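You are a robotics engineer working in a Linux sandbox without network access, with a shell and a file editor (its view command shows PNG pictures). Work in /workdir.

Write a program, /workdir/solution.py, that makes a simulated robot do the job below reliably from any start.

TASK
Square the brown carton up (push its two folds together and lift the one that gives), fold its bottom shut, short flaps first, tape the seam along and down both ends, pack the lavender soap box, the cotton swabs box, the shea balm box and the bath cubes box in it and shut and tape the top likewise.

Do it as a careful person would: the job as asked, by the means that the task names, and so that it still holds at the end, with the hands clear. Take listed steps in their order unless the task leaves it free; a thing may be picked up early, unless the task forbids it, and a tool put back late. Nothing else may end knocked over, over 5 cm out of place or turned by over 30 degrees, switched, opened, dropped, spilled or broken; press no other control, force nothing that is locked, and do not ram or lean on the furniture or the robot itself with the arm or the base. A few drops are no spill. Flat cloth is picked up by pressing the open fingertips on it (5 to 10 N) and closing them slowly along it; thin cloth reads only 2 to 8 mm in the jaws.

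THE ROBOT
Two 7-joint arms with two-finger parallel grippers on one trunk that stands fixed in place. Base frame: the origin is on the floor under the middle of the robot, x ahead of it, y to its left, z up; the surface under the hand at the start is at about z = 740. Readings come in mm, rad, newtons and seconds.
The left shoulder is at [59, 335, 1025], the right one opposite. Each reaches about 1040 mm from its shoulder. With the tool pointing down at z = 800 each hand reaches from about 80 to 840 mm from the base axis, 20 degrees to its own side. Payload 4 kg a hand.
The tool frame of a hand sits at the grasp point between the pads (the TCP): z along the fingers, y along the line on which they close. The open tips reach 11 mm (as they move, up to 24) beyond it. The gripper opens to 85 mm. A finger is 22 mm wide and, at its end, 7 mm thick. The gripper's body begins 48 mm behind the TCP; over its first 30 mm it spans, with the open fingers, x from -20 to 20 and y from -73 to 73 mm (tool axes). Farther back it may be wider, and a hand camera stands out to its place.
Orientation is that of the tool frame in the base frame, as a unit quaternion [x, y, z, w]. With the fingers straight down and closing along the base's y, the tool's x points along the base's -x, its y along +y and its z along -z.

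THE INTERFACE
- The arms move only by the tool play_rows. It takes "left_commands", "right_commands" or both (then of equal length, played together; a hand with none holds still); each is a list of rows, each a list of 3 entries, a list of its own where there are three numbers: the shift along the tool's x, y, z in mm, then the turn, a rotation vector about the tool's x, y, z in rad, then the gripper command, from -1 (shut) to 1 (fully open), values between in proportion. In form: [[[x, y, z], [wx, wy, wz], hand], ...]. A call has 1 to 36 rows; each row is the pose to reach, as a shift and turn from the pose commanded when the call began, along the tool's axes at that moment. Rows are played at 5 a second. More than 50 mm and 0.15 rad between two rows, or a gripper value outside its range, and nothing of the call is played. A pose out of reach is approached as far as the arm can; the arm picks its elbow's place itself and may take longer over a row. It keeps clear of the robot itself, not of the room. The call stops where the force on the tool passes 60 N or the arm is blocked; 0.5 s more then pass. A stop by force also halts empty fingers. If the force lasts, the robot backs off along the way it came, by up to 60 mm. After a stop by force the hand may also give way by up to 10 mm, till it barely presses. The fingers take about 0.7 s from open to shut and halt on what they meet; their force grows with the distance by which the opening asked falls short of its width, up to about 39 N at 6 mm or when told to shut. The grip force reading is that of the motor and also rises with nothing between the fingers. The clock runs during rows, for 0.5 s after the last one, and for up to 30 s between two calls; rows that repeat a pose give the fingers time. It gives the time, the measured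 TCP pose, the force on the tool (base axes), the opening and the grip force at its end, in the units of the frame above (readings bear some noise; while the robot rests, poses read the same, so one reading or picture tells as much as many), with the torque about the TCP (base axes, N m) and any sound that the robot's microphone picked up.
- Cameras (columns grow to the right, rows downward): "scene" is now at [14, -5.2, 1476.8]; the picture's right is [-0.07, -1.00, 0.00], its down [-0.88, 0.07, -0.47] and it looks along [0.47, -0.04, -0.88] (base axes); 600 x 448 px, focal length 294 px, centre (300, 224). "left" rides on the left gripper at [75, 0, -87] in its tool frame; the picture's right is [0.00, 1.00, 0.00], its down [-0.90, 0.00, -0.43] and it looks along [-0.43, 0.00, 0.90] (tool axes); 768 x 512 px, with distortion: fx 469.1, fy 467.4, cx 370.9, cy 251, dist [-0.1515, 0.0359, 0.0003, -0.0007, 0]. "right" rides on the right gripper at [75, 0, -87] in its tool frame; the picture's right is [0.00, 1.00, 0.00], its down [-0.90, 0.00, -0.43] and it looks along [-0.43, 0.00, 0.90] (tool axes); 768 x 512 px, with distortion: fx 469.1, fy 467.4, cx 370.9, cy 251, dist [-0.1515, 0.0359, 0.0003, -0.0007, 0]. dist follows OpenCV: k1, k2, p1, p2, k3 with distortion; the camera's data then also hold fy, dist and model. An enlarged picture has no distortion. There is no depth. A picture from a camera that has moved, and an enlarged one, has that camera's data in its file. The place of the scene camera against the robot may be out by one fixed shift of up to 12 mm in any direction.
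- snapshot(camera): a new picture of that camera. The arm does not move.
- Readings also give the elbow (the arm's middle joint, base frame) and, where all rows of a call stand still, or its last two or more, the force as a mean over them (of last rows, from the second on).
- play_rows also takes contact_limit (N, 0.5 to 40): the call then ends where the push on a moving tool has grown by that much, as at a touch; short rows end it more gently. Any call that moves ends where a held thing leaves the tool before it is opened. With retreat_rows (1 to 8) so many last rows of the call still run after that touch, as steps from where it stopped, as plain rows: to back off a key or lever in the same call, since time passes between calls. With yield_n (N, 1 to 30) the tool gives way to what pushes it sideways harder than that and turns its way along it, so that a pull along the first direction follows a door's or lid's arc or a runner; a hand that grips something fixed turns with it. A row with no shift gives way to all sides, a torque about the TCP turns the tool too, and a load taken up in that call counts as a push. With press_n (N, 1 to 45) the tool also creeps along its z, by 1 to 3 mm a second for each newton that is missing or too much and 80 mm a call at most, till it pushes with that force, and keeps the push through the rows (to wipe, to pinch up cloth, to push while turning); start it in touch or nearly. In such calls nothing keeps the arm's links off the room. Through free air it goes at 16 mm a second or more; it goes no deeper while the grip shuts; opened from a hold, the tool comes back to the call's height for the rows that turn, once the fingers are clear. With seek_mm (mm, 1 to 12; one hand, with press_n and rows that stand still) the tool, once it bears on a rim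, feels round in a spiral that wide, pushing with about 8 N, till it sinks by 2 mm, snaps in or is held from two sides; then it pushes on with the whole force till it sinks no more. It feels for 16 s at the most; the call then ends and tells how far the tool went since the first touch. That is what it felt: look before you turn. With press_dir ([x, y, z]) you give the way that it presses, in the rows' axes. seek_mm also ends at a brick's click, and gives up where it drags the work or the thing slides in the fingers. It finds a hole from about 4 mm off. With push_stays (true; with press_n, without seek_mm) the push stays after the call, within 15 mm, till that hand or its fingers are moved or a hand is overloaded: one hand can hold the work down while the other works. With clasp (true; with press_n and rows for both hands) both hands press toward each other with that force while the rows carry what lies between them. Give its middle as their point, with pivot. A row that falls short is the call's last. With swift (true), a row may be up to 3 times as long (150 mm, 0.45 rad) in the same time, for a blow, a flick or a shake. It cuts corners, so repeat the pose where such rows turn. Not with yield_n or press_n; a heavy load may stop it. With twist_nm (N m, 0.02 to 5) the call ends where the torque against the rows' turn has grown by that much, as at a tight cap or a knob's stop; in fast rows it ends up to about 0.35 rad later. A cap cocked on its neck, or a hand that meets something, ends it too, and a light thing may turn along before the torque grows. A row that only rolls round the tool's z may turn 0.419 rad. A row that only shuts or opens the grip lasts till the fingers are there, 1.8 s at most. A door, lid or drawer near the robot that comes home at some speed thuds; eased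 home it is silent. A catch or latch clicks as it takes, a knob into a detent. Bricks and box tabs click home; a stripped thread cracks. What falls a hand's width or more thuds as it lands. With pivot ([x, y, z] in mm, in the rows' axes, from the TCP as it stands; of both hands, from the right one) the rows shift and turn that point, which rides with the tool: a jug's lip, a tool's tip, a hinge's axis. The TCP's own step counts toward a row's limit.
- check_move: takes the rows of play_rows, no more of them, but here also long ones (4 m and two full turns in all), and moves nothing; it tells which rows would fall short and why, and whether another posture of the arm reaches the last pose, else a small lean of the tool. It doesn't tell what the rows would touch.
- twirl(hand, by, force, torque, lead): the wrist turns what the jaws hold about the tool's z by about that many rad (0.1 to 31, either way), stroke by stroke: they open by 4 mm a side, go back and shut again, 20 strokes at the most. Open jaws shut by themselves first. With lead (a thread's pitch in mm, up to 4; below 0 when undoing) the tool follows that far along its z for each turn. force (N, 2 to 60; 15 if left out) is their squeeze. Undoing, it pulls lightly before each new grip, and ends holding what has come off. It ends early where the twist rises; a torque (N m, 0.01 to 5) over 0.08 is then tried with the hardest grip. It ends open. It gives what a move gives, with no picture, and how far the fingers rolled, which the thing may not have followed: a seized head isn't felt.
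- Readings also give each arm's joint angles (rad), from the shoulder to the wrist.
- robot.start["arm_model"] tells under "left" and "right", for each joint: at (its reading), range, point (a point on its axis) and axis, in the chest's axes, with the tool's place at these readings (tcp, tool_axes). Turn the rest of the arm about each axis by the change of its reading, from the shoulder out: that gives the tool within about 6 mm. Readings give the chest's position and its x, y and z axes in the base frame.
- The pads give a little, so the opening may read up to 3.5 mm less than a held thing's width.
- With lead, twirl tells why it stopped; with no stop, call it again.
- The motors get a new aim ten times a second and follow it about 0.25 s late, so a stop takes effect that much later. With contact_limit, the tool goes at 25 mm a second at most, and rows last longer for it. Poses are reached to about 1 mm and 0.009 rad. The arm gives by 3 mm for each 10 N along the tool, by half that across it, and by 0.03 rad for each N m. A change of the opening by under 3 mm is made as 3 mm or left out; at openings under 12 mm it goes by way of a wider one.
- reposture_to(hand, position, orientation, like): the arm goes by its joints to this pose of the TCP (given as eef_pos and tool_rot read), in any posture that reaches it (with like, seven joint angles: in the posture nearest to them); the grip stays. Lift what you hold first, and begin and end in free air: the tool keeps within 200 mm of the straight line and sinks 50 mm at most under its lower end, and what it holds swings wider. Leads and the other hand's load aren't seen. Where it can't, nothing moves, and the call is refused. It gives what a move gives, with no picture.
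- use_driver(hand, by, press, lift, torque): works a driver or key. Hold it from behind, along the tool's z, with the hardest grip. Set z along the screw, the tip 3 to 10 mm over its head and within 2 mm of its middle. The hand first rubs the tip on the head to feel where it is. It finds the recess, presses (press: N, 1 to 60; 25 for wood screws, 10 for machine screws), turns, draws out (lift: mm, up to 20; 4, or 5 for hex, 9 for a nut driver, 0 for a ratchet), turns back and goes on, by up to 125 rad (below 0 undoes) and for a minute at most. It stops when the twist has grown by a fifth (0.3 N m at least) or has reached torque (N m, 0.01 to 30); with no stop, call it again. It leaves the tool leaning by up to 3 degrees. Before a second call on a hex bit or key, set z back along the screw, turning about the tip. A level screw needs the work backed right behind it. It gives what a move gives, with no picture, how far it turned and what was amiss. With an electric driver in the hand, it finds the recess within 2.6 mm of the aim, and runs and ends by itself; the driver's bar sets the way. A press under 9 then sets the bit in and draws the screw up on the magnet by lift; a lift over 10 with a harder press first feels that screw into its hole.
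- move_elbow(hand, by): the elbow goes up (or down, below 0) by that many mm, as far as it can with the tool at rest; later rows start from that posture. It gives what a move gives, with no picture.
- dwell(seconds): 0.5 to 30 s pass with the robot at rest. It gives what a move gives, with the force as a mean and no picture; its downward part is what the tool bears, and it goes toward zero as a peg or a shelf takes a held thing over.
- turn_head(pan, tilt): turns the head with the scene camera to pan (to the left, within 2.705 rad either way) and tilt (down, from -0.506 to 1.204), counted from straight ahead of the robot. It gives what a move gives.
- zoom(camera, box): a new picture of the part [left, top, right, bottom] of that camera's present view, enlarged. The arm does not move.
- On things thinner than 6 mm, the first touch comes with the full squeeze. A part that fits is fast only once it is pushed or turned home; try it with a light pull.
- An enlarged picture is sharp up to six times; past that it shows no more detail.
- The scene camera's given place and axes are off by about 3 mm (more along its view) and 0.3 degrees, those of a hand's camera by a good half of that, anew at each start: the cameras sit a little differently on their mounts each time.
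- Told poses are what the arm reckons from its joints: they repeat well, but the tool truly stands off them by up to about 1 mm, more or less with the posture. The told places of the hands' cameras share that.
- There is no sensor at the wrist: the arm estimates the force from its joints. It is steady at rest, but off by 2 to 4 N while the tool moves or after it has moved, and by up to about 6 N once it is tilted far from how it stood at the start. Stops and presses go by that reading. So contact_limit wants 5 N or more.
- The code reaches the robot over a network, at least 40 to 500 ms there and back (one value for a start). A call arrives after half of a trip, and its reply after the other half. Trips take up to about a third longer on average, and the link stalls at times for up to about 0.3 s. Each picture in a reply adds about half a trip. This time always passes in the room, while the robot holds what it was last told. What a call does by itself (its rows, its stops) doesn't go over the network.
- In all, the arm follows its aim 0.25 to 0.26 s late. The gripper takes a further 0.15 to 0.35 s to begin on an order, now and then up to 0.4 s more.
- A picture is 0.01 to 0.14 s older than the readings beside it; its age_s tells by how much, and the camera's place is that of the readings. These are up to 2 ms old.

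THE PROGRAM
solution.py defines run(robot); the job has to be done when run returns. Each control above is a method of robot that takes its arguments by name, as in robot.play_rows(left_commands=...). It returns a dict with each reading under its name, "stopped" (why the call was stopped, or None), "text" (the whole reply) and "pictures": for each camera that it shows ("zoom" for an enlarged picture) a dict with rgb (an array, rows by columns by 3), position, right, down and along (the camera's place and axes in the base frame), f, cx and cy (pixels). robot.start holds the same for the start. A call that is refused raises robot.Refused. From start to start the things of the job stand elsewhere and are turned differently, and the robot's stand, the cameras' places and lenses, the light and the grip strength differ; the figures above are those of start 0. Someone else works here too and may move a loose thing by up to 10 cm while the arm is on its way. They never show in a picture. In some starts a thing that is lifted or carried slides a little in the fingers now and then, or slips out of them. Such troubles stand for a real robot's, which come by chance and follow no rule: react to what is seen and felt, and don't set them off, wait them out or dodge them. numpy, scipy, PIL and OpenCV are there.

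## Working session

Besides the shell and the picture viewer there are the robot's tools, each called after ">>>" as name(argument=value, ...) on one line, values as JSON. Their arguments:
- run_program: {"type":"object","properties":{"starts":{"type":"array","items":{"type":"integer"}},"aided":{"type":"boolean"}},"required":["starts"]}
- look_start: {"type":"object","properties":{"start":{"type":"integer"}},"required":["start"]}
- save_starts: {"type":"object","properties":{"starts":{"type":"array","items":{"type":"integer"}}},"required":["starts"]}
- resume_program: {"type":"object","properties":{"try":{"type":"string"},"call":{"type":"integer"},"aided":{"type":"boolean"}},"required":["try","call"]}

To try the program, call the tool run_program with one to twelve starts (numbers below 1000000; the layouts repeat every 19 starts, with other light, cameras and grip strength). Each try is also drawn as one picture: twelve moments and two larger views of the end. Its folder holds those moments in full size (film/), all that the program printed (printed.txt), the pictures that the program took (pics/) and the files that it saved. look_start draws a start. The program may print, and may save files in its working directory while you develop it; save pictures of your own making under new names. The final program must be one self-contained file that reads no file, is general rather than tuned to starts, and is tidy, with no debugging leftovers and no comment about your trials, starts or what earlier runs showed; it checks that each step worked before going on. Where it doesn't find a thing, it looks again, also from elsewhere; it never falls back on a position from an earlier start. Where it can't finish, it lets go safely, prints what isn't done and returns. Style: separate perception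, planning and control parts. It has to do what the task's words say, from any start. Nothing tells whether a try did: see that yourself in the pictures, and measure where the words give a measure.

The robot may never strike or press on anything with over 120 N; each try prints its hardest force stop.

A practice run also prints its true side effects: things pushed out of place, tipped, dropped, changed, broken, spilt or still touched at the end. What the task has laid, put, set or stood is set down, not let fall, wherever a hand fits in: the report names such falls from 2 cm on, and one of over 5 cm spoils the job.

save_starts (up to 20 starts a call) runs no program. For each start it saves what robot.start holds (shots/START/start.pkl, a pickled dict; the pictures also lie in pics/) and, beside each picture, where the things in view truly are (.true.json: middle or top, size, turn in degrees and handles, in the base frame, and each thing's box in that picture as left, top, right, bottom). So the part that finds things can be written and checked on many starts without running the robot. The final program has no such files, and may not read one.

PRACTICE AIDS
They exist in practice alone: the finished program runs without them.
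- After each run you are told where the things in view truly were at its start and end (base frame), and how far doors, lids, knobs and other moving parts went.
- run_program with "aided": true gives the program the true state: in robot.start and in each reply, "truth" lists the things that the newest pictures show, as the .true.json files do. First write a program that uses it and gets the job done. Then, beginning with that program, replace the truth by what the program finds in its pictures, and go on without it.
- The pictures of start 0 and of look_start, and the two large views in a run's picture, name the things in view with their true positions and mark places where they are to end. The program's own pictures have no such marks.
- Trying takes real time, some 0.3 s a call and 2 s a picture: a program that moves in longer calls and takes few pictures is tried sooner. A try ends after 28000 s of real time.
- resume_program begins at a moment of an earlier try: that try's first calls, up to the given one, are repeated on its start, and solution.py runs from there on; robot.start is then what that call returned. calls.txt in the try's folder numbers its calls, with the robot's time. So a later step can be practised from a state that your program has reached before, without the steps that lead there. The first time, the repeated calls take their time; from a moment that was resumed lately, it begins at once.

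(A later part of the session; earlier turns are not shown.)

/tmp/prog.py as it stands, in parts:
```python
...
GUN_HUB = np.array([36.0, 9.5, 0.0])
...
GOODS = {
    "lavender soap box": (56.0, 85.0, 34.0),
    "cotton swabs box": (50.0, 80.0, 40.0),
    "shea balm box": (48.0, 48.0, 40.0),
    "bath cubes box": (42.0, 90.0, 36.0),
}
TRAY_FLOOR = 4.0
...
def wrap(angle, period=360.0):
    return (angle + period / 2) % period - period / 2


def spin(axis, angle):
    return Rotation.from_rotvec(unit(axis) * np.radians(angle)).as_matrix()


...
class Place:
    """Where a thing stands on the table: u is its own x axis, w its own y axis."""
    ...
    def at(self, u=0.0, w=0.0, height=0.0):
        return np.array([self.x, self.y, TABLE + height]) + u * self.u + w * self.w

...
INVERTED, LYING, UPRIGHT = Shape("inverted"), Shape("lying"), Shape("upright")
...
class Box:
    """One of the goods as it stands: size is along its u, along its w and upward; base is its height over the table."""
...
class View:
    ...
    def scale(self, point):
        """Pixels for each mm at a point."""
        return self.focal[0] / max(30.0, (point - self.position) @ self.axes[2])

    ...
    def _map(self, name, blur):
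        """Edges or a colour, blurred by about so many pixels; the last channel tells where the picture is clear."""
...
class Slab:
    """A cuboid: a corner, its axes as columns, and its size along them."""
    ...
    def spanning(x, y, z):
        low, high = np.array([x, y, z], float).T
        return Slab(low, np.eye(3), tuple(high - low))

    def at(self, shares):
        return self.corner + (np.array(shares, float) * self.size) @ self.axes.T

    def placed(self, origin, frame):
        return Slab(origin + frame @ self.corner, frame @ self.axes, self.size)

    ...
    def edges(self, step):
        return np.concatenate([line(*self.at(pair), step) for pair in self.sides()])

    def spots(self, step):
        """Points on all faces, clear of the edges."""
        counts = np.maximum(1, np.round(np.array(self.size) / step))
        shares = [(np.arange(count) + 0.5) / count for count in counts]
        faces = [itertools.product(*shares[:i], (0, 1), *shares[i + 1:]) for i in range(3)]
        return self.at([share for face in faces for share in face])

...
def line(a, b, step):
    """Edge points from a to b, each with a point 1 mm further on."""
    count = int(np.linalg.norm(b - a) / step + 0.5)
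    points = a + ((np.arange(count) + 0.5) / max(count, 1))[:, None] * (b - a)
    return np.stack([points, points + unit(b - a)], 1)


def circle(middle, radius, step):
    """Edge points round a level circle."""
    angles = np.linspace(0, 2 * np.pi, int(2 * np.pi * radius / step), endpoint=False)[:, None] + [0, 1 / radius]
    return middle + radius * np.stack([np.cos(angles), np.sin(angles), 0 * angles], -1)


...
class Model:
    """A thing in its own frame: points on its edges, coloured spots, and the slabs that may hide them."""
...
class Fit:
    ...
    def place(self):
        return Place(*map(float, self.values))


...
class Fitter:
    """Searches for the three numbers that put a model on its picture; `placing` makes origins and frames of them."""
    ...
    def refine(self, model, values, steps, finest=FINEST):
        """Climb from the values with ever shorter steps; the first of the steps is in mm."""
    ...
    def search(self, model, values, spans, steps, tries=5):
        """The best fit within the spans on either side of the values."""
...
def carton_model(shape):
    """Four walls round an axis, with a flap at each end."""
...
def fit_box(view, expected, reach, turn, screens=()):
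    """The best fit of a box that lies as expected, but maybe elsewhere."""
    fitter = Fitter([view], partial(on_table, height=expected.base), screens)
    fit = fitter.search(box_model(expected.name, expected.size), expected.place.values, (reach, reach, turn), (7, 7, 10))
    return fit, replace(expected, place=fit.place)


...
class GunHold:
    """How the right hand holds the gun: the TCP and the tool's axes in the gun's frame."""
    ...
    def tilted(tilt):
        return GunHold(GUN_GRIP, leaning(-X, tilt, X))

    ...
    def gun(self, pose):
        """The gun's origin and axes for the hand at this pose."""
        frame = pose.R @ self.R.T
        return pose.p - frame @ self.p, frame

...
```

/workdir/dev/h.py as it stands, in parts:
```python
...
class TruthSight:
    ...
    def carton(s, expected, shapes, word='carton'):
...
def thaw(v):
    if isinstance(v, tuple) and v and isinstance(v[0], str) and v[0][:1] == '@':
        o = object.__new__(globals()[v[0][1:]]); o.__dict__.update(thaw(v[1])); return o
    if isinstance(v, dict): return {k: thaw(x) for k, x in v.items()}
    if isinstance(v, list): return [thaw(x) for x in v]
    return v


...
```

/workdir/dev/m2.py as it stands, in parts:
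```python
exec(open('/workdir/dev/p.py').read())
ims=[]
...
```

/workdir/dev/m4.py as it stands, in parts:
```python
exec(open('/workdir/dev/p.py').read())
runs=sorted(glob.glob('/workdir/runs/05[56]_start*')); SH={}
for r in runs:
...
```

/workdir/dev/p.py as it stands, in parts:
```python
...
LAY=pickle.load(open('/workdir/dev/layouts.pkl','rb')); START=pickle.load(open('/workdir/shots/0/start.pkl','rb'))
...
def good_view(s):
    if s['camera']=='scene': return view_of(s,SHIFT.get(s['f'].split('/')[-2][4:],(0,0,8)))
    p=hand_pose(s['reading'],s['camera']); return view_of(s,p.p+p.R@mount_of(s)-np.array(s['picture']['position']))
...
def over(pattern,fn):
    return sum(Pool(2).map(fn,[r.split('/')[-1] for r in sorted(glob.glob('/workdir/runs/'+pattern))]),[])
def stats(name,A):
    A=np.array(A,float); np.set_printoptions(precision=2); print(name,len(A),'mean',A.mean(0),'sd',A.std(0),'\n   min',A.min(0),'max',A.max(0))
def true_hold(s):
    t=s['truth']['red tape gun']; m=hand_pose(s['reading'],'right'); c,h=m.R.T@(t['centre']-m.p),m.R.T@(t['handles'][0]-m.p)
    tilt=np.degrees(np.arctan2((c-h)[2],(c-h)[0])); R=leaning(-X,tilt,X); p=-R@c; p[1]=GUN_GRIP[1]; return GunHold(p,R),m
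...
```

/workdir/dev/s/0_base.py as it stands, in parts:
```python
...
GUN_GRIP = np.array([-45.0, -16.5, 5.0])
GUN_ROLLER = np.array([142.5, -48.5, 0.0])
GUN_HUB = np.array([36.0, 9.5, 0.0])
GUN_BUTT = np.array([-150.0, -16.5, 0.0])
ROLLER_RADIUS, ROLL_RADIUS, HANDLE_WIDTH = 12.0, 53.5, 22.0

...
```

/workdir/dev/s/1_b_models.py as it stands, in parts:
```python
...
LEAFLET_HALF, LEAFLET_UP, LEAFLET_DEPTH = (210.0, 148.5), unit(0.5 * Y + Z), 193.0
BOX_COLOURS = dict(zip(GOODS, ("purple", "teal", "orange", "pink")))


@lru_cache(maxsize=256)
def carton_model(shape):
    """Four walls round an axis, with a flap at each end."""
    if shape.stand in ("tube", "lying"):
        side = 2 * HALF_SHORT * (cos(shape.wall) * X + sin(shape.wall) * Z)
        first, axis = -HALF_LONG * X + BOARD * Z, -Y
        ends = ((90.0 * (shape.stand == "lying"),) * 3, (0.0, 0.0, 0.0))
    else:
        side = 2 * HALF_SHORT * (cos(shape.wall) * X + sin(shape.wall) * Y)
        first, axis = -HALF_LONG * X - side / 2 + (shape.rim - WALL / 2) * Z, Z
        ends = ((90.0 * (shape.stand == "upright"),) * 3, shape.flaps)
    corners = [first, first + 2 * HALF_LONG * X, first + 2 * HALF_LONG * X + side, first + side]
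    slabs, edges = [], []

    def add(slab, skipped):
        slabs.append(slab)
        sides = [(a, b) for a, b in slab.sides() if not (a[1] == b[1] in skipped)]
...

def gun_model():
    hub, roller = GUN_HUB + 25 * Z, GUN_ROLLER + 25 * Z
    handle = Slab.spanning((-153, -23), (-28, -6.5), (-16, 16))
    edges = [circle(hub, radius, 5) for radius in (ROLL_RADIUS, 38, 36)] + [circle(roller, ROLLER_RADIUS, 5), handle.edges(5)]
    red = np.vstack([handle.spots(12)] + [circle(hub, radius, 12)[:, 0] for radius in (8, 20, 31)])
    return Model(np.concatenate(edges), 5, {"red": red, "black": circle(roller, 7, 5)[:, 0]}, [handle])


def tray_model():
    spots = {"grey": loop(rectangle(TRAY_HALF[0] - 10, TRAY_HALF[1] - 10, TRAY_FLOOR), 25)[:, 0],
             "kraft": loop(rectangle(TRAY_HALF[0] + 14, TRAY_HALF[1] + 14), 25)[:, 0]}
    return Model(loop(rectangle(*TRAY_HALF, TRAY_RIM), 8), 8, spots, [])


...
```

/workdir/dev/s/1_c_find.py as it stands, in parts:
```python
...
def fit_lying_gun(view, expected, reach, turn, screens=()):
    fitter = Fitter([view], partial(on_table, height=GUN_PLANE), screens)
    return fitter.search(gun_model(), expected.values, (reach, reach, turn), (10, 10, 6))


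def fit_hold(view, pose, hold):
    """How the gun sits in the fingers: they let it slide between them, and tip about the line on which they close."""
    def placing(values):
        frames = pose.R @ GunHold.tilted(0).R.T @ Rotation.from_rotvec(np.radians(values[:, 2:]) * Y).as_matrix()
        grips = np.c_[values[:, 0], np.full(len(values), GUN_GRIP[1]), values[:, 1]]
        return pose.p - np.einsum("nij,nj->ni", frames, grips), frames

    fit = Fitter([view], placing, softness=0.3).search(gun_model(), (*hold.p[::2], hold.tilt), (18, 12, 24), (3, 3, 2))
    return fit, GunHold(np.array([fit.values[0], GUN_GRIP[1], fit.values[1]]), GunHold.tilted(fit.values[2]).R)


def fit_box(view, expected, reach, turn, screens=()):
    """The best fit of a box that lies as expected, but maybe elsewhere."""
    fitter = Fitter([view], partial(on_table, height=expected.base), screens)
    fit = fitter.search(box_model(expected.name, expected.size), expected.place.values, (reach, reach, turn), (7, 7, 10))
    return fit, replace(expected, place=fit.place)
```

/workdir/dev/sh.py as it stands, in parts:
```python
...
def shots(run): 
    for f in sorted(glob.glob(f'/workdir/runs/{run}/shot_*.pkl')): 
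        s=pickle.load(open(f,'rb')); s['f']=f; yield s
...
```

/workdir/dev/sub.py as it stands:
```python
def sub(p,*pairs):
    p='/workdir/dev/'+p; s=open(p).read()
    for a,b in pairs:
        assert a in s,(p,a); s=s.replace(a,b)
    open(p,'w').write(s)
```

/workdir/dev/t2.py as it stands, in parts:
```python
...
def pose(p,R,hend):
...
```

View /workdir/v/a.png

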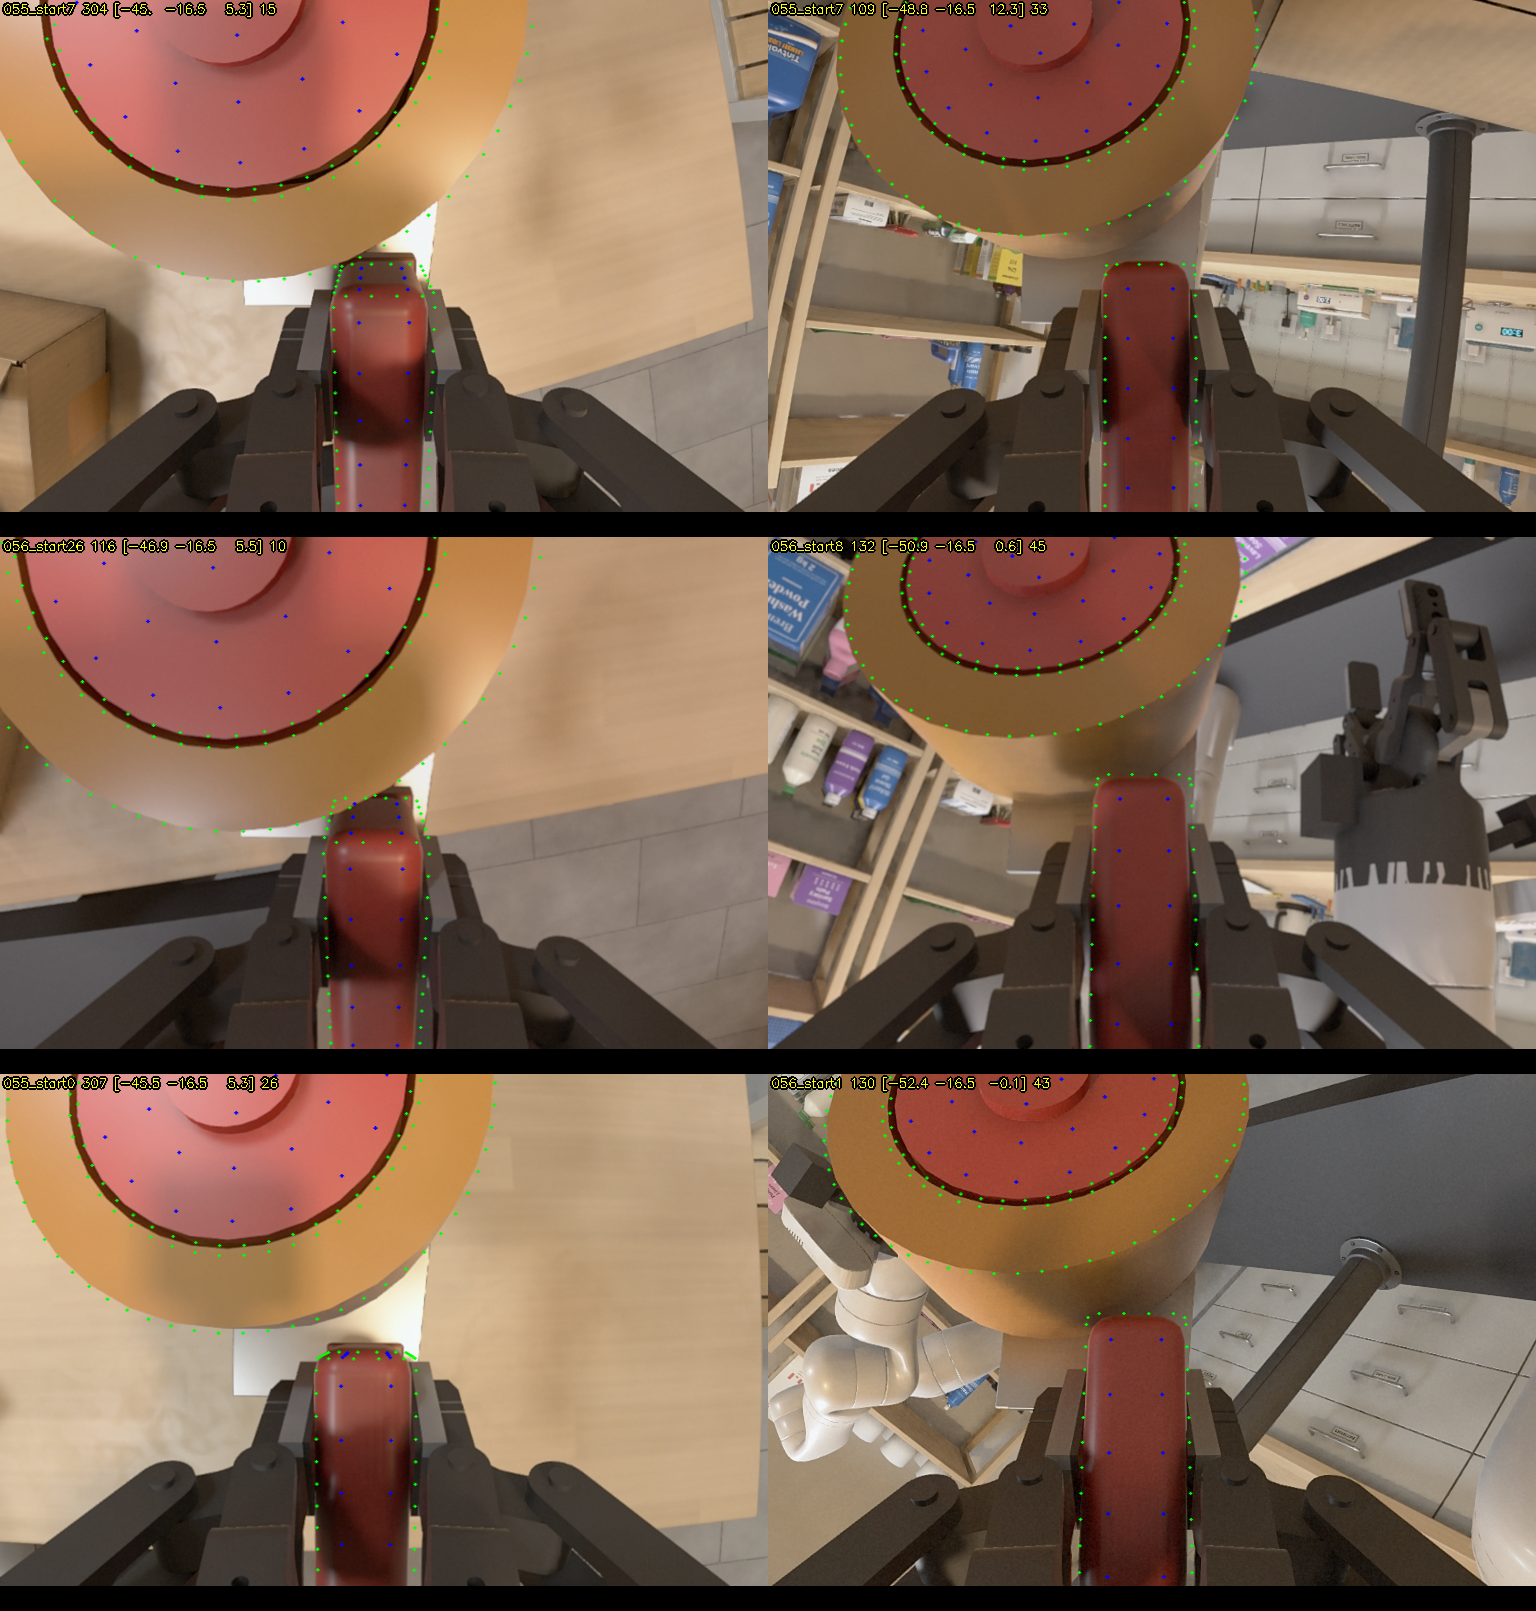

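```bash
cd /workdir; export OMP_NUM_THREADS=1 OPENBLAS_NUM_THREADS=1; cat > dev/m8.py <<'E'
exec(open('/workdir/dev/p.py').read())
P=dict(zt=25,ro=53.5,r2=38,r1=36,zh=25,rc=14,zc=29,zb=-25,px=-28,pz=-26,py=14,hx=-23,hz=16,hw=10.5)
def model(P):
    H=GUN_HUB; handle=Slab.spanning((-153,P['hx']),(-17.2-P['hw'],-17.2+P['hw']),(-P['hz'],P['hz']))
    core=[Slab.spanning((-50,50),(-17,17),(P['zb'],P['zt'])).placed(H,spin(Z,a)) for a in range(0,180,36)]
    E=[circle(H+P[z]*Z,P[r],3) for r,z in(('ro','zt'),('r2','zt'),('r1','zh'),('rc','zc'),('ro','zb'))]
    E+=[line(np.array([P['px'],-5,P['pz']]),np.array([P['px'],P['py'],P['pz']]),3),line(np.array([P['px'],P['py'],P['pz']]),np.array([-10,P['py'],P['pz']]),3),handle.edges(3)]
    return Model(np.concatenate(E),3,{},[handle]+core)
D=[]
for r in sorted(glob.glob('/workdir/runs/05[56]_start*')):
    for s in [s for s in shots(r.split('/')[-1]) if s['tag'][0]=='held' and 'handles' in s['truth'].get('red tape gun',{})][::3]:
        h,m=true_hold(s); o,G=h.gun(m); v=good_view(s)
        v._map('edges',0.3*v.scale(o)); D.append([Fitter([v],partial(lambda x,o,G:(o+x@G.T,np.tile(G,(len(x),1,1))),o=o,G=G),softness=0.3),np.zeros(3)])
def total(P,refit):
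    M=model(P); t=0
    for d in D:
        f=d[0].refine(M,d[1],(refit,)*3,finest=0.15); t+=f.edges
        if refit>0.5: d[1]=f.values
    return t/len(D)
print(len(D))
for step in (1,0.5,0.25):
    total(P,1); best=total(P,0.15)
    for k in list(P)[1:]:
        for sg in(1,-1):
            while True:
                Q=dict(P); Q[k]+=sg*step; t=total(Q,0.15)
                if t>best+1e-4: best,P=t,Q
                else: break
    print(step,round(best,3),P); stats('shift',[d[1] for d in D])
E
timeout 560 python3 dev/m8.py
```

```text
29
1 0.439 {'zt': 25, 'ro': 53.5, 'r2': 38, 'r1': 36, 'zh': 25, 'rc': 14, 'zc': 29, 'zb': -24, 'px': -27, 'pz': -29, 'py': 6, 'hx': -22, 'hz': 12, 'hw': 10.5}
shift 29 mean [ 0.35  0.49 -0.61] sd [0.72 0.81 1.28] 
   min [-1.75 -1.25 -4.5 ] max [2.12 1.62 1.  ]
0.5 0.476 {'zt': 25, 'ro': 54.0, 'r2': 38, 'r1': 36, 'zh': 25, 'rc': 14, 'zc': 28.5, 'zb': -23.0, 'px': -28.0, 'pz': -29, 'py': 6, 'hx': -22.5, 'hz': 12.5, 'hw': 10.5}
shift 29 mean [ 0.31  0.49 -0.51] sd [0.71 0.78 1.33] 
   min [-1.75 -1.25 -4.5 ] max [2.  1.5 1. ]
0.25 0.5 {'zt': 25, 'ro': 54.0, 'r2': 37.75, 'r1': 36, 'zh': 25, 'rc': 13.75, 'zc': 28.5, 'zb': -23.25, 'px': -28.0, 'pz': -29, 'py': 6, 'hx': -22.75, 'hz': 12.75, 'hw': 10.75}
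shift 29 mean [ 0.73  0.66 -1.3 ] sd [0.77 0.82 1.25] 
   min [-1.75 -1.25 -5.  ] max [2.38 1.75 0.12]
```

```bash
cd /workdir; export OMP_NUM_THREADS=1 OPENBLAS_NUM_THREADS=1; python3 - <<'E'
exec(open('/workdir/dev/sub.py').read())
s=open('dev/s/1_b_models.py').read(); a=s.index('def gun_model'); b=s.index('def tray_model')
s=s[:a]+'''@lru_cache
def gun_model(step):
    """The roll with its hub and cap, the roller, the handle and the heel of the plate under them."""
    top, roller = GUN_HUB + TAPE_HALF * Z, GUN_ROLLER + TAPE_HALF * Z
    handle = Slab.spanning((-153, -22.5), (-27.5, -6), (-12, 12))
    roll = [Slab.spanning((-50, 50), (-17, 17), (-TAPE_HALF, TAPE_HALF)).placed(GUN_HUB, spin(Z, angle))
            for angle in range(0, 180, 36)]
    heel = np.array([(-27.5, -5, -29), (-27.5, 6.5, -29), (-10, 6.5, -29)])
    circles = [(top, ROLL_RADIUS), (top, 37.8), (top, 36), (top + 3.5 * Z, 13.8), (GUN_HUB - TAPE_HALF * Z, ROLL_RADIUS),
               (roller, ROLLER_RADIUS)]
    edges = [circle(*rim, step) for rim in circles] + [handle.edges(step), line(*heel[:2], step), line(*heel[1:], step)]
    red = np.vstack([handle.spots(12)] + [circle(top + 4 * Z * (radius < 14), radius, 12)[:, 0] for radius in (8, 20, 31)])
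    return Model(np.concatenate(edges), step, {"red": red, "black": circle(roller, 7, 5)[:, 0]}, [handle, *roll])


'''+s[b:]
open('dev/s/1_b_models.py','w').write(s)
sub('s/0_base.py',('GUN_HUB = np.array([36.0, 9.5, 0.0])','GUN_HUB = np.array([36.5, 10.0, 0.0])'),
('ROLLER_RADIUS, ROLL_RADIUS, HANDLE_WIDTH = 12.0, 53.5, 22.0','ROLLER_RADIUS, ROLL_RADIUS, HANDLE_WIDTH, TAPE_HALF = 12.0, 54.0, 22.0, 24.0'))
s=open('dev/s/1_c_find.py').read(); a=s.index('def fit_hold'); b=s.index('def fit_box')
s=s[:a]+'''def fit_hold(view, pose, hold):
    """How the gun sits in the fingers: they let it slide between them, and tip about the line on which they close.

    The numbers are the shift of the roll's heel from where it would be at the old grip, for one tilt after another.
    """
    def at_tilt(tilt, heel, reach):
        frame = GunHold.tilted(tilt).gun(pose)[1]

        def placing(heels):
            return pose.p + heels @ pose.R.T - frame @ GUN_HEEL, np.tile(frame, (len(heels), 1, 1))

        fitter = Fitter([view], placing, softness=0.3)
        if reach > 3:
            return fitter.search(gun_model(3), heel, (reach, 0, reach), (3, 3, 3), tries=2), tilt
        return fitter.refine(gun_model(3), heel, [reach] * 3, finest=0.15), tilt

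    def best(options):
        return max(options, key=lambda option: option[0].score)

    fit, tilt = best(at_tilt(tilt, GunHold.tilted(tilt).R.T @ (GUN_HEEL - hold.p), 15) for tilt in range(-10, 60, 6))
    for step, count in ((2.0, 4), (0.5, 3)):
        fit, tilt = best([at_tilt(tilt + k * step, fit.values, step / 2) for k in range(-count, count + 1)])
    R = GunHold.tilted(tilt).R
    return fit, GunHold((GUN_HEEL - R @ fit.values) * (1, 0, 1) + GUN_GRIP[1] * Y, R)


'''+s[b:]
s=s.replace('gun_model(), expected','gun_model(5), expected')
open('dev/s/1_c_find.py','w').write(s)
sub('s/1_b_models.py',('BOX_COLOURS =','GUN_HEEL = GUN_HUB + (-25, 0, TAPE_HALF)        # the part of the roll that the hand\'s camera has in its view\nBOX_COLOURS ='))
E
python3 dev/m7.py '05[56]_start*'
```

```text
find_gun 38 mean [ -0.06  -0.94  -0.26   0.51   0.99 242.08   0.47] sd [1.35 1.   0.39 0.03 0.01 9.61 0.02] 
   min [ -3.58  -3.44  -0.9    0.46   0.94 214.88   0.43] max [  2.05   0.44   0.45   0.55   1.   257.02   0.53]
gun 60 mean [ -0.29  -0.46  -0.04   0.53   0.86 193.15   0.65] sd [ 1.04  0.71  0.46  0.06  0.04 26.2   0.1 ] 
   min [ -3.73  -2.27  -1.95   0.36   0.8  134.56   0.53] max [  0.68   0.76   0.6    0.61   0.96 219.28   0.87]
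held 77 mean [  0.23   0.1   -0.36   0.5    0.9  142.7    1.74 -16.99  29.87] sd [ 0.95  1.72  0.7   0.05  0.1  28.64  0.08  0.53  9.61] 
   min [ -2.35  -3.71  -1.85   0.38   0.67  85.53   1.59 -18.7    9.87] max [  2.79   4.12   1.17   0.6    1.   194.51   1.95 -15.75  45.13]
```

```bash
cd /workdir; export OMP_NUM_THREADS=1 OPENBLAS_NUM_THREADS=1; cat > dev/m9.py <<'E'
exec(open('/workdir/dev/p.py').read())
exec(sys.argv[2] if len(sys.argv)>2 else '')
def one(r):
    out=[]; L=LAY[int(r.split('start')[1])%19]; tray=Place(*L['tray'][0][:2],L['tray'][1]); carton=None
    for s in shots(r):
        tag=s['tag'][0]
        if tag=='find_box': carton=thaw(s['tag'][2])
        if tag not in('find_box','box') and not (tag=='survey' and s['picture']['f']>400 and len([n for n in GOODS if n in s['truth']])==4): continue
        v=good_view(s)
        for name in ([s['tag'][1]] if tag!='survey' else GOODS):
            t=s['truth'].get(name); t0=time.time()
            if not t: continue
            true=Place(*t['centre'][:2],t['yaw']); screens=[x.placed(carton.at(),carton.frame) for x in carton_model(UPRIGHT).slabs] if carton else []
            if tag=='box':
                exp=thaw(s['tag'][2]); kind='in' if exp.base>5 else 'hand'; f,b=fit_box(v,exp,105 if kind=='hand' else 35,40 if kind=='hand' else 20,screens if kind=='in' else ())
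            else: kind='scene'; f,b=fit_box(v,Box(name,tray,GOODS[name],TRAY_FLOOR),160,90)
            d=true.frame.T@(f.place.at()-true.at())
            out.append((r,s['n'],kind,name[:4],d[0],d[1],wrap(f.place.yaw-true.yaw,90 if name[0]=='s' else 180),f.edges,f.colour,f.score,time.time()-t0))
    return out
R=over(sys.argv[1],one)
for tag in('scene','hand','in'): stats(tag,[x[4:] for x in R if x[2]==tag])
for x in [x for x in R if max(abs(x[4]),abs(x[5]))>4 or abs(x[6])>3 or x[8]<0.4][:24]: print(x[:4],np.array(x[4:]))
E
python3 dev/m9.py '05[56]_start*'
```

```text
scene 130 mean [-21.72   9.86  -2.23   0.37   0.41  26.15   0.68] sd [75.37 79.94 32.12  0.22  0.35 24.24  0.1 ] 
   min [-218.31 -210.8   -90.      0.      0.      0.      0.47] max [274.62 270.96  89.64   0.62   0.98  71.7    0.86]
hand 87 mean [ 0.12  0.96 -0.04  0.48  0.68 33.34  0.41] sd [ 0.84  3.97  0.47  0.08  0.27 13.24  0.04] 
   min [ -2.72 -14.3   -1.96   0.25   0.01   3.11   0.23] max [ 2.7  15.75  0.89  0.64  0.99 57.8   0.51]
in 37 mean [ 0.07  0.91 -0.01  0.58  0.68 40.23  0.23] sd [ 0.67  3.06  0.27  0.08  0.24 12.26  0.01] 
   min [-1.1  -6.53 -0.64  0.43  0.29 17.1   0.21] max [ 2.22  6.14  0.54  0.69  0.99 58.39  0.26]
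('055_start0', 7, 'scene', 'lave') [274.62  96.87 -54.64   0.36   0.     0.76   0.83]
('055_start0', 8, 'scene', 'lave') [ 41.67 -38.36 -20.     0.     0.     0.     0.81]
('055_start0', 8, 'scene', 'cott') [-208.97  -21.89   85.      0.      0.      0.      0.69]
('055_start0', 8, 'scene', 'shea') [-218.31   96.59   30.      0.      0.      0.      0.49]
('055_start0', 8, 'scene', 'bath') [-74.63 -55.21 -60.     0.     0.     0.     0.72]
('055_start0', 193, 'scene', 'lave') [ 1.01 -0.07  0.    0.56  0.31 24.19  0.8 ]
('055_start0', 206, 'scene', 'lave') [ 1.68 -0.45 -0.75  0.55  0.25 18.45  0.83]
('055_start0', 221, 'in', 'lave') [ 0.22  5.03  0.3   0.48  0.86 44.51  0.26]
('055_start0', 239, 'in', 'cott') [-0.32  6.14 -0.06  0.51  0.99 53.33  0.25]
('055_start0', 242, 'scene', 'shea') [ 1.18 -0.49 -0.36  0.47  0.4  16.19  0.64]
('055_start0', 244, 'hand', 'shea') [-0.14 -0.21  0.36  0.61  0.15 16.3   0.37]
('055_start0', 246, 'hand', 'shea') [-0.49 -0.73  0.54  0.55  0.37 19.96  0.39]
('055_start0', 256, 'in', 'shea') [ 0.2   0.32 -0.35  0.6   0.37 22.85  0.22]
('055_start7', 8, 'scene', 'shea') [ 1.29  0.21 -0.71  0.46  0.34 13.22  0.5 ]
('055_start7', 9, 'scene', 'lave') [-89.76  19.78 -44.64   0.21   0.     0.22   0.78]
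('055_start7', 9, 'scene', 'cott') [-185.07 -132.96   43.21    0.21    0.      0.22    0.69]
('055_start7', 9, 'scene', 'shea') [-195.56    4.61   37.86    0.21    0.      0.22    0.51]
('055_start7', 9, 'scene', 'bath') [ -93.12 -106.19  -47.32    0.21    0.      0.22    0.71]
('055_start7', 223, 'hand', 'cott') [-0.27  1.12 -0.89  0.48  0.25 10.06  0.44]
('055_start7', 236, 'in', 'cott') [ 0.69  6.03 -0.31  0.46  0.84 40.37  0.24]
('055_start7', 239, 'scene', 'shea') [ 1.18  0.44 -0.36  0.57  0.35 22.1   0.62]
('055_start7', 241, 'hand', 'shea') [ 0.45  0.5  -0.89  0.59  0.12 13.98  0.37]
('055_start7', 253, 'in', 'shea') [-0.53  0.36  0.05  0.65  0.29 23.3   0.23]
('056_start1', 7, 'scene', 'shea') [ 1.59  1.5  -0.54  0.5   0.02  1.61  0.51]
```

```bash
cd /workdir; ls; ls dev dev/s; wc -l dev/s/*; cat mk2.sh; cat dev/s/0_base.py
```

```text
__pycache__
dev
last.sh
lg.sh
lgs.sh
mk.sh
mk2.sh
mont.py
pics
runs
shots
solution.py
start0
v
dev:
cfg.py
cl.py
e1.py
e10.py
e11.py
e12.py
e13.py
e14.py
e15.py
e16.py
e17.py
e18.py
e19.py
e2.py
e20.py
e3.py
e4.py
e5.py
e6.py
e7.py
e8.py
e9.py
fl.py
h.py
k.py
lay.py
layouts.pkl
lays.py
lib.py
m1.py
m2.py
m3.py
m4.py
m5.py
m6.py
m7.py
m8.py
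m9.py
mock.py
p.py
s
s_old
sh.py
shifts.pkl
short.py
sq.py
state
sub.py
t.py
t2.py
t3.py
table_truth.py
tp.py
util.py
vee.py
x1.py

dev/s:
0_base.py
1_a_view.py
1_b_models.py
1_c_find.py
2_plan.py
3_control.py
4_job.py
  339 dev/s/0_base.py
  287 dev/s/1_a_view.py
  113 dev/s/1_b_models.py
   65 dev/s/1_c_find.py
  356 dev/s/2_plan.py
  228 dev/s/3_control.py
  511 dev/s/4_job.py
 1899 total
#!/bin/bash
# mk2.sh 'CFG lines' : development build
cd /workdir; printf '%s\n' "$@" > dev/cfg.py; cat $(ls dev/s/*.py | sort) dev/h.py > solution.py; python3 -m py_compile solution.py
"""Square a flat carton up, shut and tape its bottom, pack four boxes, shut and tape its top.

The file has five parts: geometry, perception, planning, control and the job itself.
Lengths are in mm and angles in degrees unless a name says otherwise; places are in the base frame.
"""
import itertools
import re
from contextlib import suppress
from dataclasses import dataclass, replace
from functools import lru_cache, partial

import cv2
import numpy as np
from scipy import ndimage, optimize
from scipy.spatial import distance
from scipy.spatial.transform import Rotation

# ======================================================================================
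# Geometry
# ======================================================================================

X, Y, Z = np.eye(3)
TABLE = 740.0
HANDS = ("left", "right")

# The carton. Heights count from the table it stands on.
BOARD = 3.5
HALF_LONG, HALF_SHORT = 110.0, 75.0             # from the middle to the hinges
OUT_LONG, OUT_SHORT = HALF_LONG + BOARD, HALF_SHORT + BOARD
WALL, FLAP = 101.0, 76.0
SHORT_DROP = 4.0                                # the short flaps are hinged this much lower
RIM_INVERTED = FLAP + WALL                      # the upper hinges while it stands on its top flaps
RIM_UPRIGHT = BOARD + WALL                      # and while it stands on its taped bottom
FLOOR = 2 * BOARD
FLAT_LEFT, FLAT_RIGHT = -HALF_LONG, HALF_LONG + 2 * HALF_SHORT
FLAT_HALF = WALL / 2 + FLAP

# The tape gun in its own frame: x to the nose, z up as it lies, origin in its middle plane.
GUN_PLANE = 29.0
GUN_GRIP = np.array([-45.0, -16.5, 5.0])
GUN_ROLLER = np.array([142.5, -48.5, 0.0])
GUN_HUB = np.array([36.5, 10.0, 0.0])
GUN_BUTT = np.array([-150.0, -16.5, 0.0])
ROLLER_RADIUS, ROLL_RADIUS, HANDLE_WIDTH, TAPE_HALF = 12.0, 54.0, 22.0, 24.0

# The goods: width, length and height.
GOODS = {
    "lavender soap box": (56.0, 85.0, 34.0),
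    "cotton swabs box": (50.0, 80.0, 40.0),
    "shea balm box": (48.0, 48.0, 40.0),
    "bath cubes box": (42.0, 90.0, 36.0),
}
TRAY_FLOOR = 4.0

# The hand.
FULL_GAP = 85.0
PAD_HALF, PAD_THICK = 11.0, 6.5
ARM_RADIUS = 48.0
HAND_CAMERA = np.array([75.0, 0.0, -87.0])


class Trouble(Exception):
    """A step did not work."""


def unit(v):
    v = np.asarray(v, float)
    return v / np.linalg.norm(v)


def sin(angle):
    return np.sin(np.radians(angle))


def cos(angle):
    return np.cos(np.radians(angle))


def ramp(x, start, end):
    """0 at start, 1 at end, and level beyond them."""
    return float(np.clip((x - start) / (end - start), 0, 1))


def wrap(angle, period=360.0):
    return (angle + period / 2) % period - period / 2


def spin(axis, angle):
    return Rotation.from_rotvec(unit(axis) * np.radians(angle)).as_matrix()


def spin_between(a, b):
    """The least rotation that takes one unit vector to another."""
    normal = np.cross(a, b)
    if np.linalg.norm(normal) < 1e-9:
        return np.eye(3)
    return spin(normal, np.degrees(np.arctan2(np.linalg.norm(normal), a @ b)))


def line_distance(points, a, b):
    share = np.clip(np.sum((points - a) * (b - a), -1) / np.sum((b - a) ** 2, -1), 0, 1)
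    return np.linalg.norm(points - a - share[..., None] * (b - a), axis=-1)


def axes(z, x):
    """The rotation whose third column is z and whose first is nearest to x."""
    z = unit(z)
    x = unit(x - z * (x @ z))
    return np.column_stack([x, np.cross(z, x), z])


def leaning(out, tilt, camera):
    """A hand that points down, its wrist leaning toward `out`, with its camera toward `camera`."""
    return spin(np.cross(Z, out), tilt) @ axes(-Z, camera)


def tip_length(gap):
    """How far the fingertips reach beyond the TCP at this opening."""
    return 11 + 13.5 * np.sqrt(max(0.0, 1 - (gap / FULL_GAP) ** 2))


@dataclass(frozen=True)
class Place:
    """Where a thing stands on the table: u is its own x axis, w its own y axis."""
    x: float
    y: float
    yaw: float

    @property
    def u(self):
        return np.array([cos(self.yaw), sin(self.yaw), 0.0])

    @property
    def w(self):
        return np.cross(Z, self.u)

    @property
    def frame(self):
        return np.column_stack([self.u, self.w, Z])

    @property
    def values(self):
        return np.array([self.x, self.y, self.yaw])

    def at(self, u=0.0, w=0.0, height=0.0):
        return np.array([self.x, self.y, TABLE + height]) + u * self.u + w * self.w

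    def shifted(self, u=0.0, w=0.0, turn=0.0):
        return Place(*self.at(u, w)[:2], self.yaw + turn)

    def toward(self, other, share):
        return Place(self.x + share * (other.x - self.x), self.y + share * (other.y - self.y),
                     self.yaw + share * wrap(other.yaw - self.yaw))

    def distance(self, other):
        return float(np.hypot(self.x - other.x, self.y - other.y))

    def near(self, other, reach, angle):
        return self.distance(other) <= reach and abs(wrap(self.yaw - other.yaw)) <= angle


@dataclass(frozen=True)
class Shape:
    """How the carton is folded. Its Place is under its middle, or as a tube under the middle of its lowest wall."""
    stand: str                          # "tube", "inverted", "lying" or "upright"
    wall: float = 90.0                  # the angle between the end walls and the long walls
    flaps: tuple = (0.0, 0.0, 0.0)      # how far the near long, the far long and the short flaps on top are folded in

    @property
    def rim(self):
        return RIM_INVERTED if self.stand == "inverted" else RIM_UPRIGHT

    def folded(self):
        return Shape(self.stand, flaps=(45.0, 45.0, 87.0))

    def shut(self):
        return Shape(self.stand, flaps=(90.0, 90.0, 90.0))

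    def variants(self, step):
        """The shapes in which one of the angles that only springiness sets is a step more or less."""
        near, far, short = self.flaps
        if self.stand == "tube" or self.stand == "inverted" and not any(self.flaps):
            return [replace(self, wall=self.wall + change) for change in (-step, step) if 8 < self.wall + change < 105]
        return [replace(self, flaps=flaps) for change in (-step, step)
                for flaps, angle in (((near + change, far, short), near), ((near, far + change, short), far))
                if 0 < angle < 90 and 0 < angle + change < 90]

    def folding_stages(self):
        return [Shape(self.stand, flaps=flaps) for flaps in ((0, 0, 0), (0, 0, 45), (45, 0, 87), (45, 45, 87))]


FLAT, TUBE = Shape("tube", 2.0), Shape("tube", 86.0)
HALF_OPEN = [Shape("tube", angle) for angle in (16.0, 32.0, 50.0, 68.0)]
INVERTED, LYING, UPRIGHT = Shape("inverted"), Shape("lying"), Shape("upright")


@dataclass(frozen=True)
class Box:
    """One of the goods as it stands: size is along its u, along its w and upward; base is its height over the table."""
    name: str
    place: Place
    size: tuple
    base: float

    def within(self, carton):
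        u, w, _ = np.abs(carton.frame.T @ (self.place.at() - carton.at()))
        return u < HALF_LONG and w < HALF_SHORT and self.base + self.size[2] < RIM_UPRIGHT - SHORT_DROP


@dataclass(frozen=True, eq=False)
class Pose:
    """A TCP position, the tool's axes as columns, and the opening of the fingers."""
    p: np.ndarray
    R: np.ndarray
    gap: float

    @staticmethod
    def touching(point, R, gap, x=0.0, y=0.0):
        """The pose that puts the spot (x, y) of the fingertips' end plane on the point."""
        return Pose(point - R @ np.array([x, y, tip_length(gap)]), R, gap)

    def moved(self, shift):
        return replace(self, p=self.p + shift)

    def opened(self, gap):
        return replace(self, gap=gap)

    def level(self, z):
        return self.moved((z - self.p[2]) * Z)

    def turn_to(self, other):
        """The rotation vector to another pose, in this one's axes (rad)."""
        return Rotation.from_matrix(self.R.T @ other.R).as_rotvec()

    def toward(self, other, share):
        turn = Rotation.from_rotvec(share * self.turn_to(other)).as_matrix()
        return Pose(self.p + share * (other.p - self.p), self.R @ turn, other.gap)


class ArmModel:
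    """The kinematics of one arm, from the model that the robot tells."""

    def __init__(self, start, hand):
        told = start["arm_model"][hand]
        origin, chest = np.array(start["chest position"]), np.array(start["chest axes"]).T
        self.side = 1 if hand == "left" else -1
        self.zero = np.array(told["at"])
        self.low, self.high = np.array(told["range"]).T
        self.points = np.array(told["point"]) @ chest.T + origin
        self.joint_axes = np.array([unit(a) for a in told["axis"]]) @ chest.T
        self.tcp = chest @ np.array(told["tcp"]) + origin
        self.tool = Rotation.from_matrix(chest @ np.array(told["tool_axes"]).T).as_matrix()
        self.shoulder, elbow, wrist = self.points[[1, 3, 5]]
        self.upper, self.fore = np.linalg.norm(elbow - self.shoulder), np.linalg.norm(wrist - elbow)
        self.hand = np.linalg.norm(self.tcp - wrist)

    def forward(self, q):
        """The TCP, the tool's axes, and a point and the axis of each joint."""
        R, t, points, joint_axes = np.eye(3), np.zeros(3), [], []
        turns = Rotation.from_rotvec(self.joint_axes * (q - self.zero)[:, None]).as_matrix()
        for point, axis, turn in zip(self.points, self.joint_axes, turns):
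            points.append(R @ point + t)
            joint_axes.append(R @ axis)
            t, R = t + R @ (point - turn @ point), R @ turn
        return R @ self.tcp + t, R @ self.tool, np.array(points), np.array(joint_axes)

    def follow(self, q, pose, limited=True):
        """The joints after the least motion from q toward the pose, and whether they get there."""
        for _ in range(20):
            p, R, points, joint_axes = self.forward(q)
            error = np.r_[(pose.p - p) / 300, Rotation.from_matrix(pose.R @ R.T).as_rotvec()]
            if np.linalg.norm(error) < 1e-3:
                return q, True
            J = np.vstack([np.cross(joint_axes, p - points).T / 300, joint_axes.T])
            dq = J.T @ np.linalg.solve(J @ J.T + 1e-3 * np.eye(6), error)
            q = q + dq * min(1.0, 0.4 / np.abs(dq).max())
            if limited:
                q = np.clip(q, self.low, self.high)
        return q, False

    def elbows(self, wrists, swivels):
        """The elbow for each wrist point and each swivel from straight up toward the arm's own side."""
        line = wrists - self.shoulder
        span = np.linalg.norm(line, axis=-1, keepdims=True)
        line = line / span
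        span = np.clip(span, abs(self.upper - self.fore) + 1, self.upper + self.fore - 1)
        up = Z - line * line[..., 2:]
        up /= np.linalg.norm(up, axis=-1, keepdims=True)
        out = self.side * np.cross(up, line)
        along = (self.upper ** 2 + span ** 2 - self.fore ** 2) / (2 * span)
        radius = np.sqrt(self.upper ** 2 - along ** 2)
        swing = cos(swivels)[:, None] * up[..., None, :] + sin(swivels)[:, None] * out[..., None, :]
        return (self.shoulder + along * line)[..., None, :] + radius[..., None] * swing

    def swivel(self, points):
        """The elbow's swivel, from the points of the joints."""
        up, out, down = self.elbows(points[5], np.array([0.0, 90.0, 180.0]))
        middle = (up + down) / 2
        return np.degrees(np.arctan2((points[3] - middle) @ (out - middle), (points[3] - middle) @ (up - middle)))

    def margin(self, q, avoid=()):
        """How far a posture is from the joints' limits, a straight wrist, an awkward elbow and some balls (rad)."""
        points = self.forward(q)[2]
        limits = np.minimum(q - self.low, self.high - q) + 0.08 * (np.arange(7) == 3)
        elbow = min(q[1] - 0.1, np.radians(self.swivel(points) + 4), (points[3, 2] - TABLE - 170) / 150)
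        room = [(line_distance(point, points[3], points[5]) - ARM_RADIUS - radius) / 150 for point, radius in avoid]
        return min(limits.min(), q[5] - 0.15, elbow, *room)

    def margins_along(self, q, poses, avoid=()):
        """The margin at each pose as the arm follows them from q; -1 from where it falls short."""
        result = np.full(len(poses), -1.0)
        for i, pose in enumerate(poses):
            q, reached = self.follow(q, pose)
            if not reached:
                break
            result[i] = self.margin(q, avoid)
        return result

    def usual(self, pose):
        """A posture for the pose with the elbow up and out and the wrist unwound."""
        q = np.array([-0.6, 0.55, -1.1, 1.5, 0.5, 1.4, 0.0])
        return self.follow(q, pose)[0]

    def swung(self, q, pose):
        """The postures that the elbow can swing to with the tool at rest, as (swivel, joints)."""
        found = []
        for way in (1, -1):
            now = q
            for _ in range(24):
                p, _, points, joint_axes = self.forward(now)
                free = np.linalg.svd(np.vstack([np.cross(joint_axes, p - points).T / 300, joint_axes.T]))[2][-1]
                gain = self.swivel(self.forward(now + 0.01 * free)[2]) - self.swivel(points)
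                now, reached = self.follow(now + 0.2 * way * np.sign(gain) * free, pose)
                swivel = self.swivel(self.forward(now)[2])
                if not reached or (swivel > 100 if way > 0 else swivel < 5):
                    break
                if swivel >= 5:
                    found.append((swivel, now))
        return found
```

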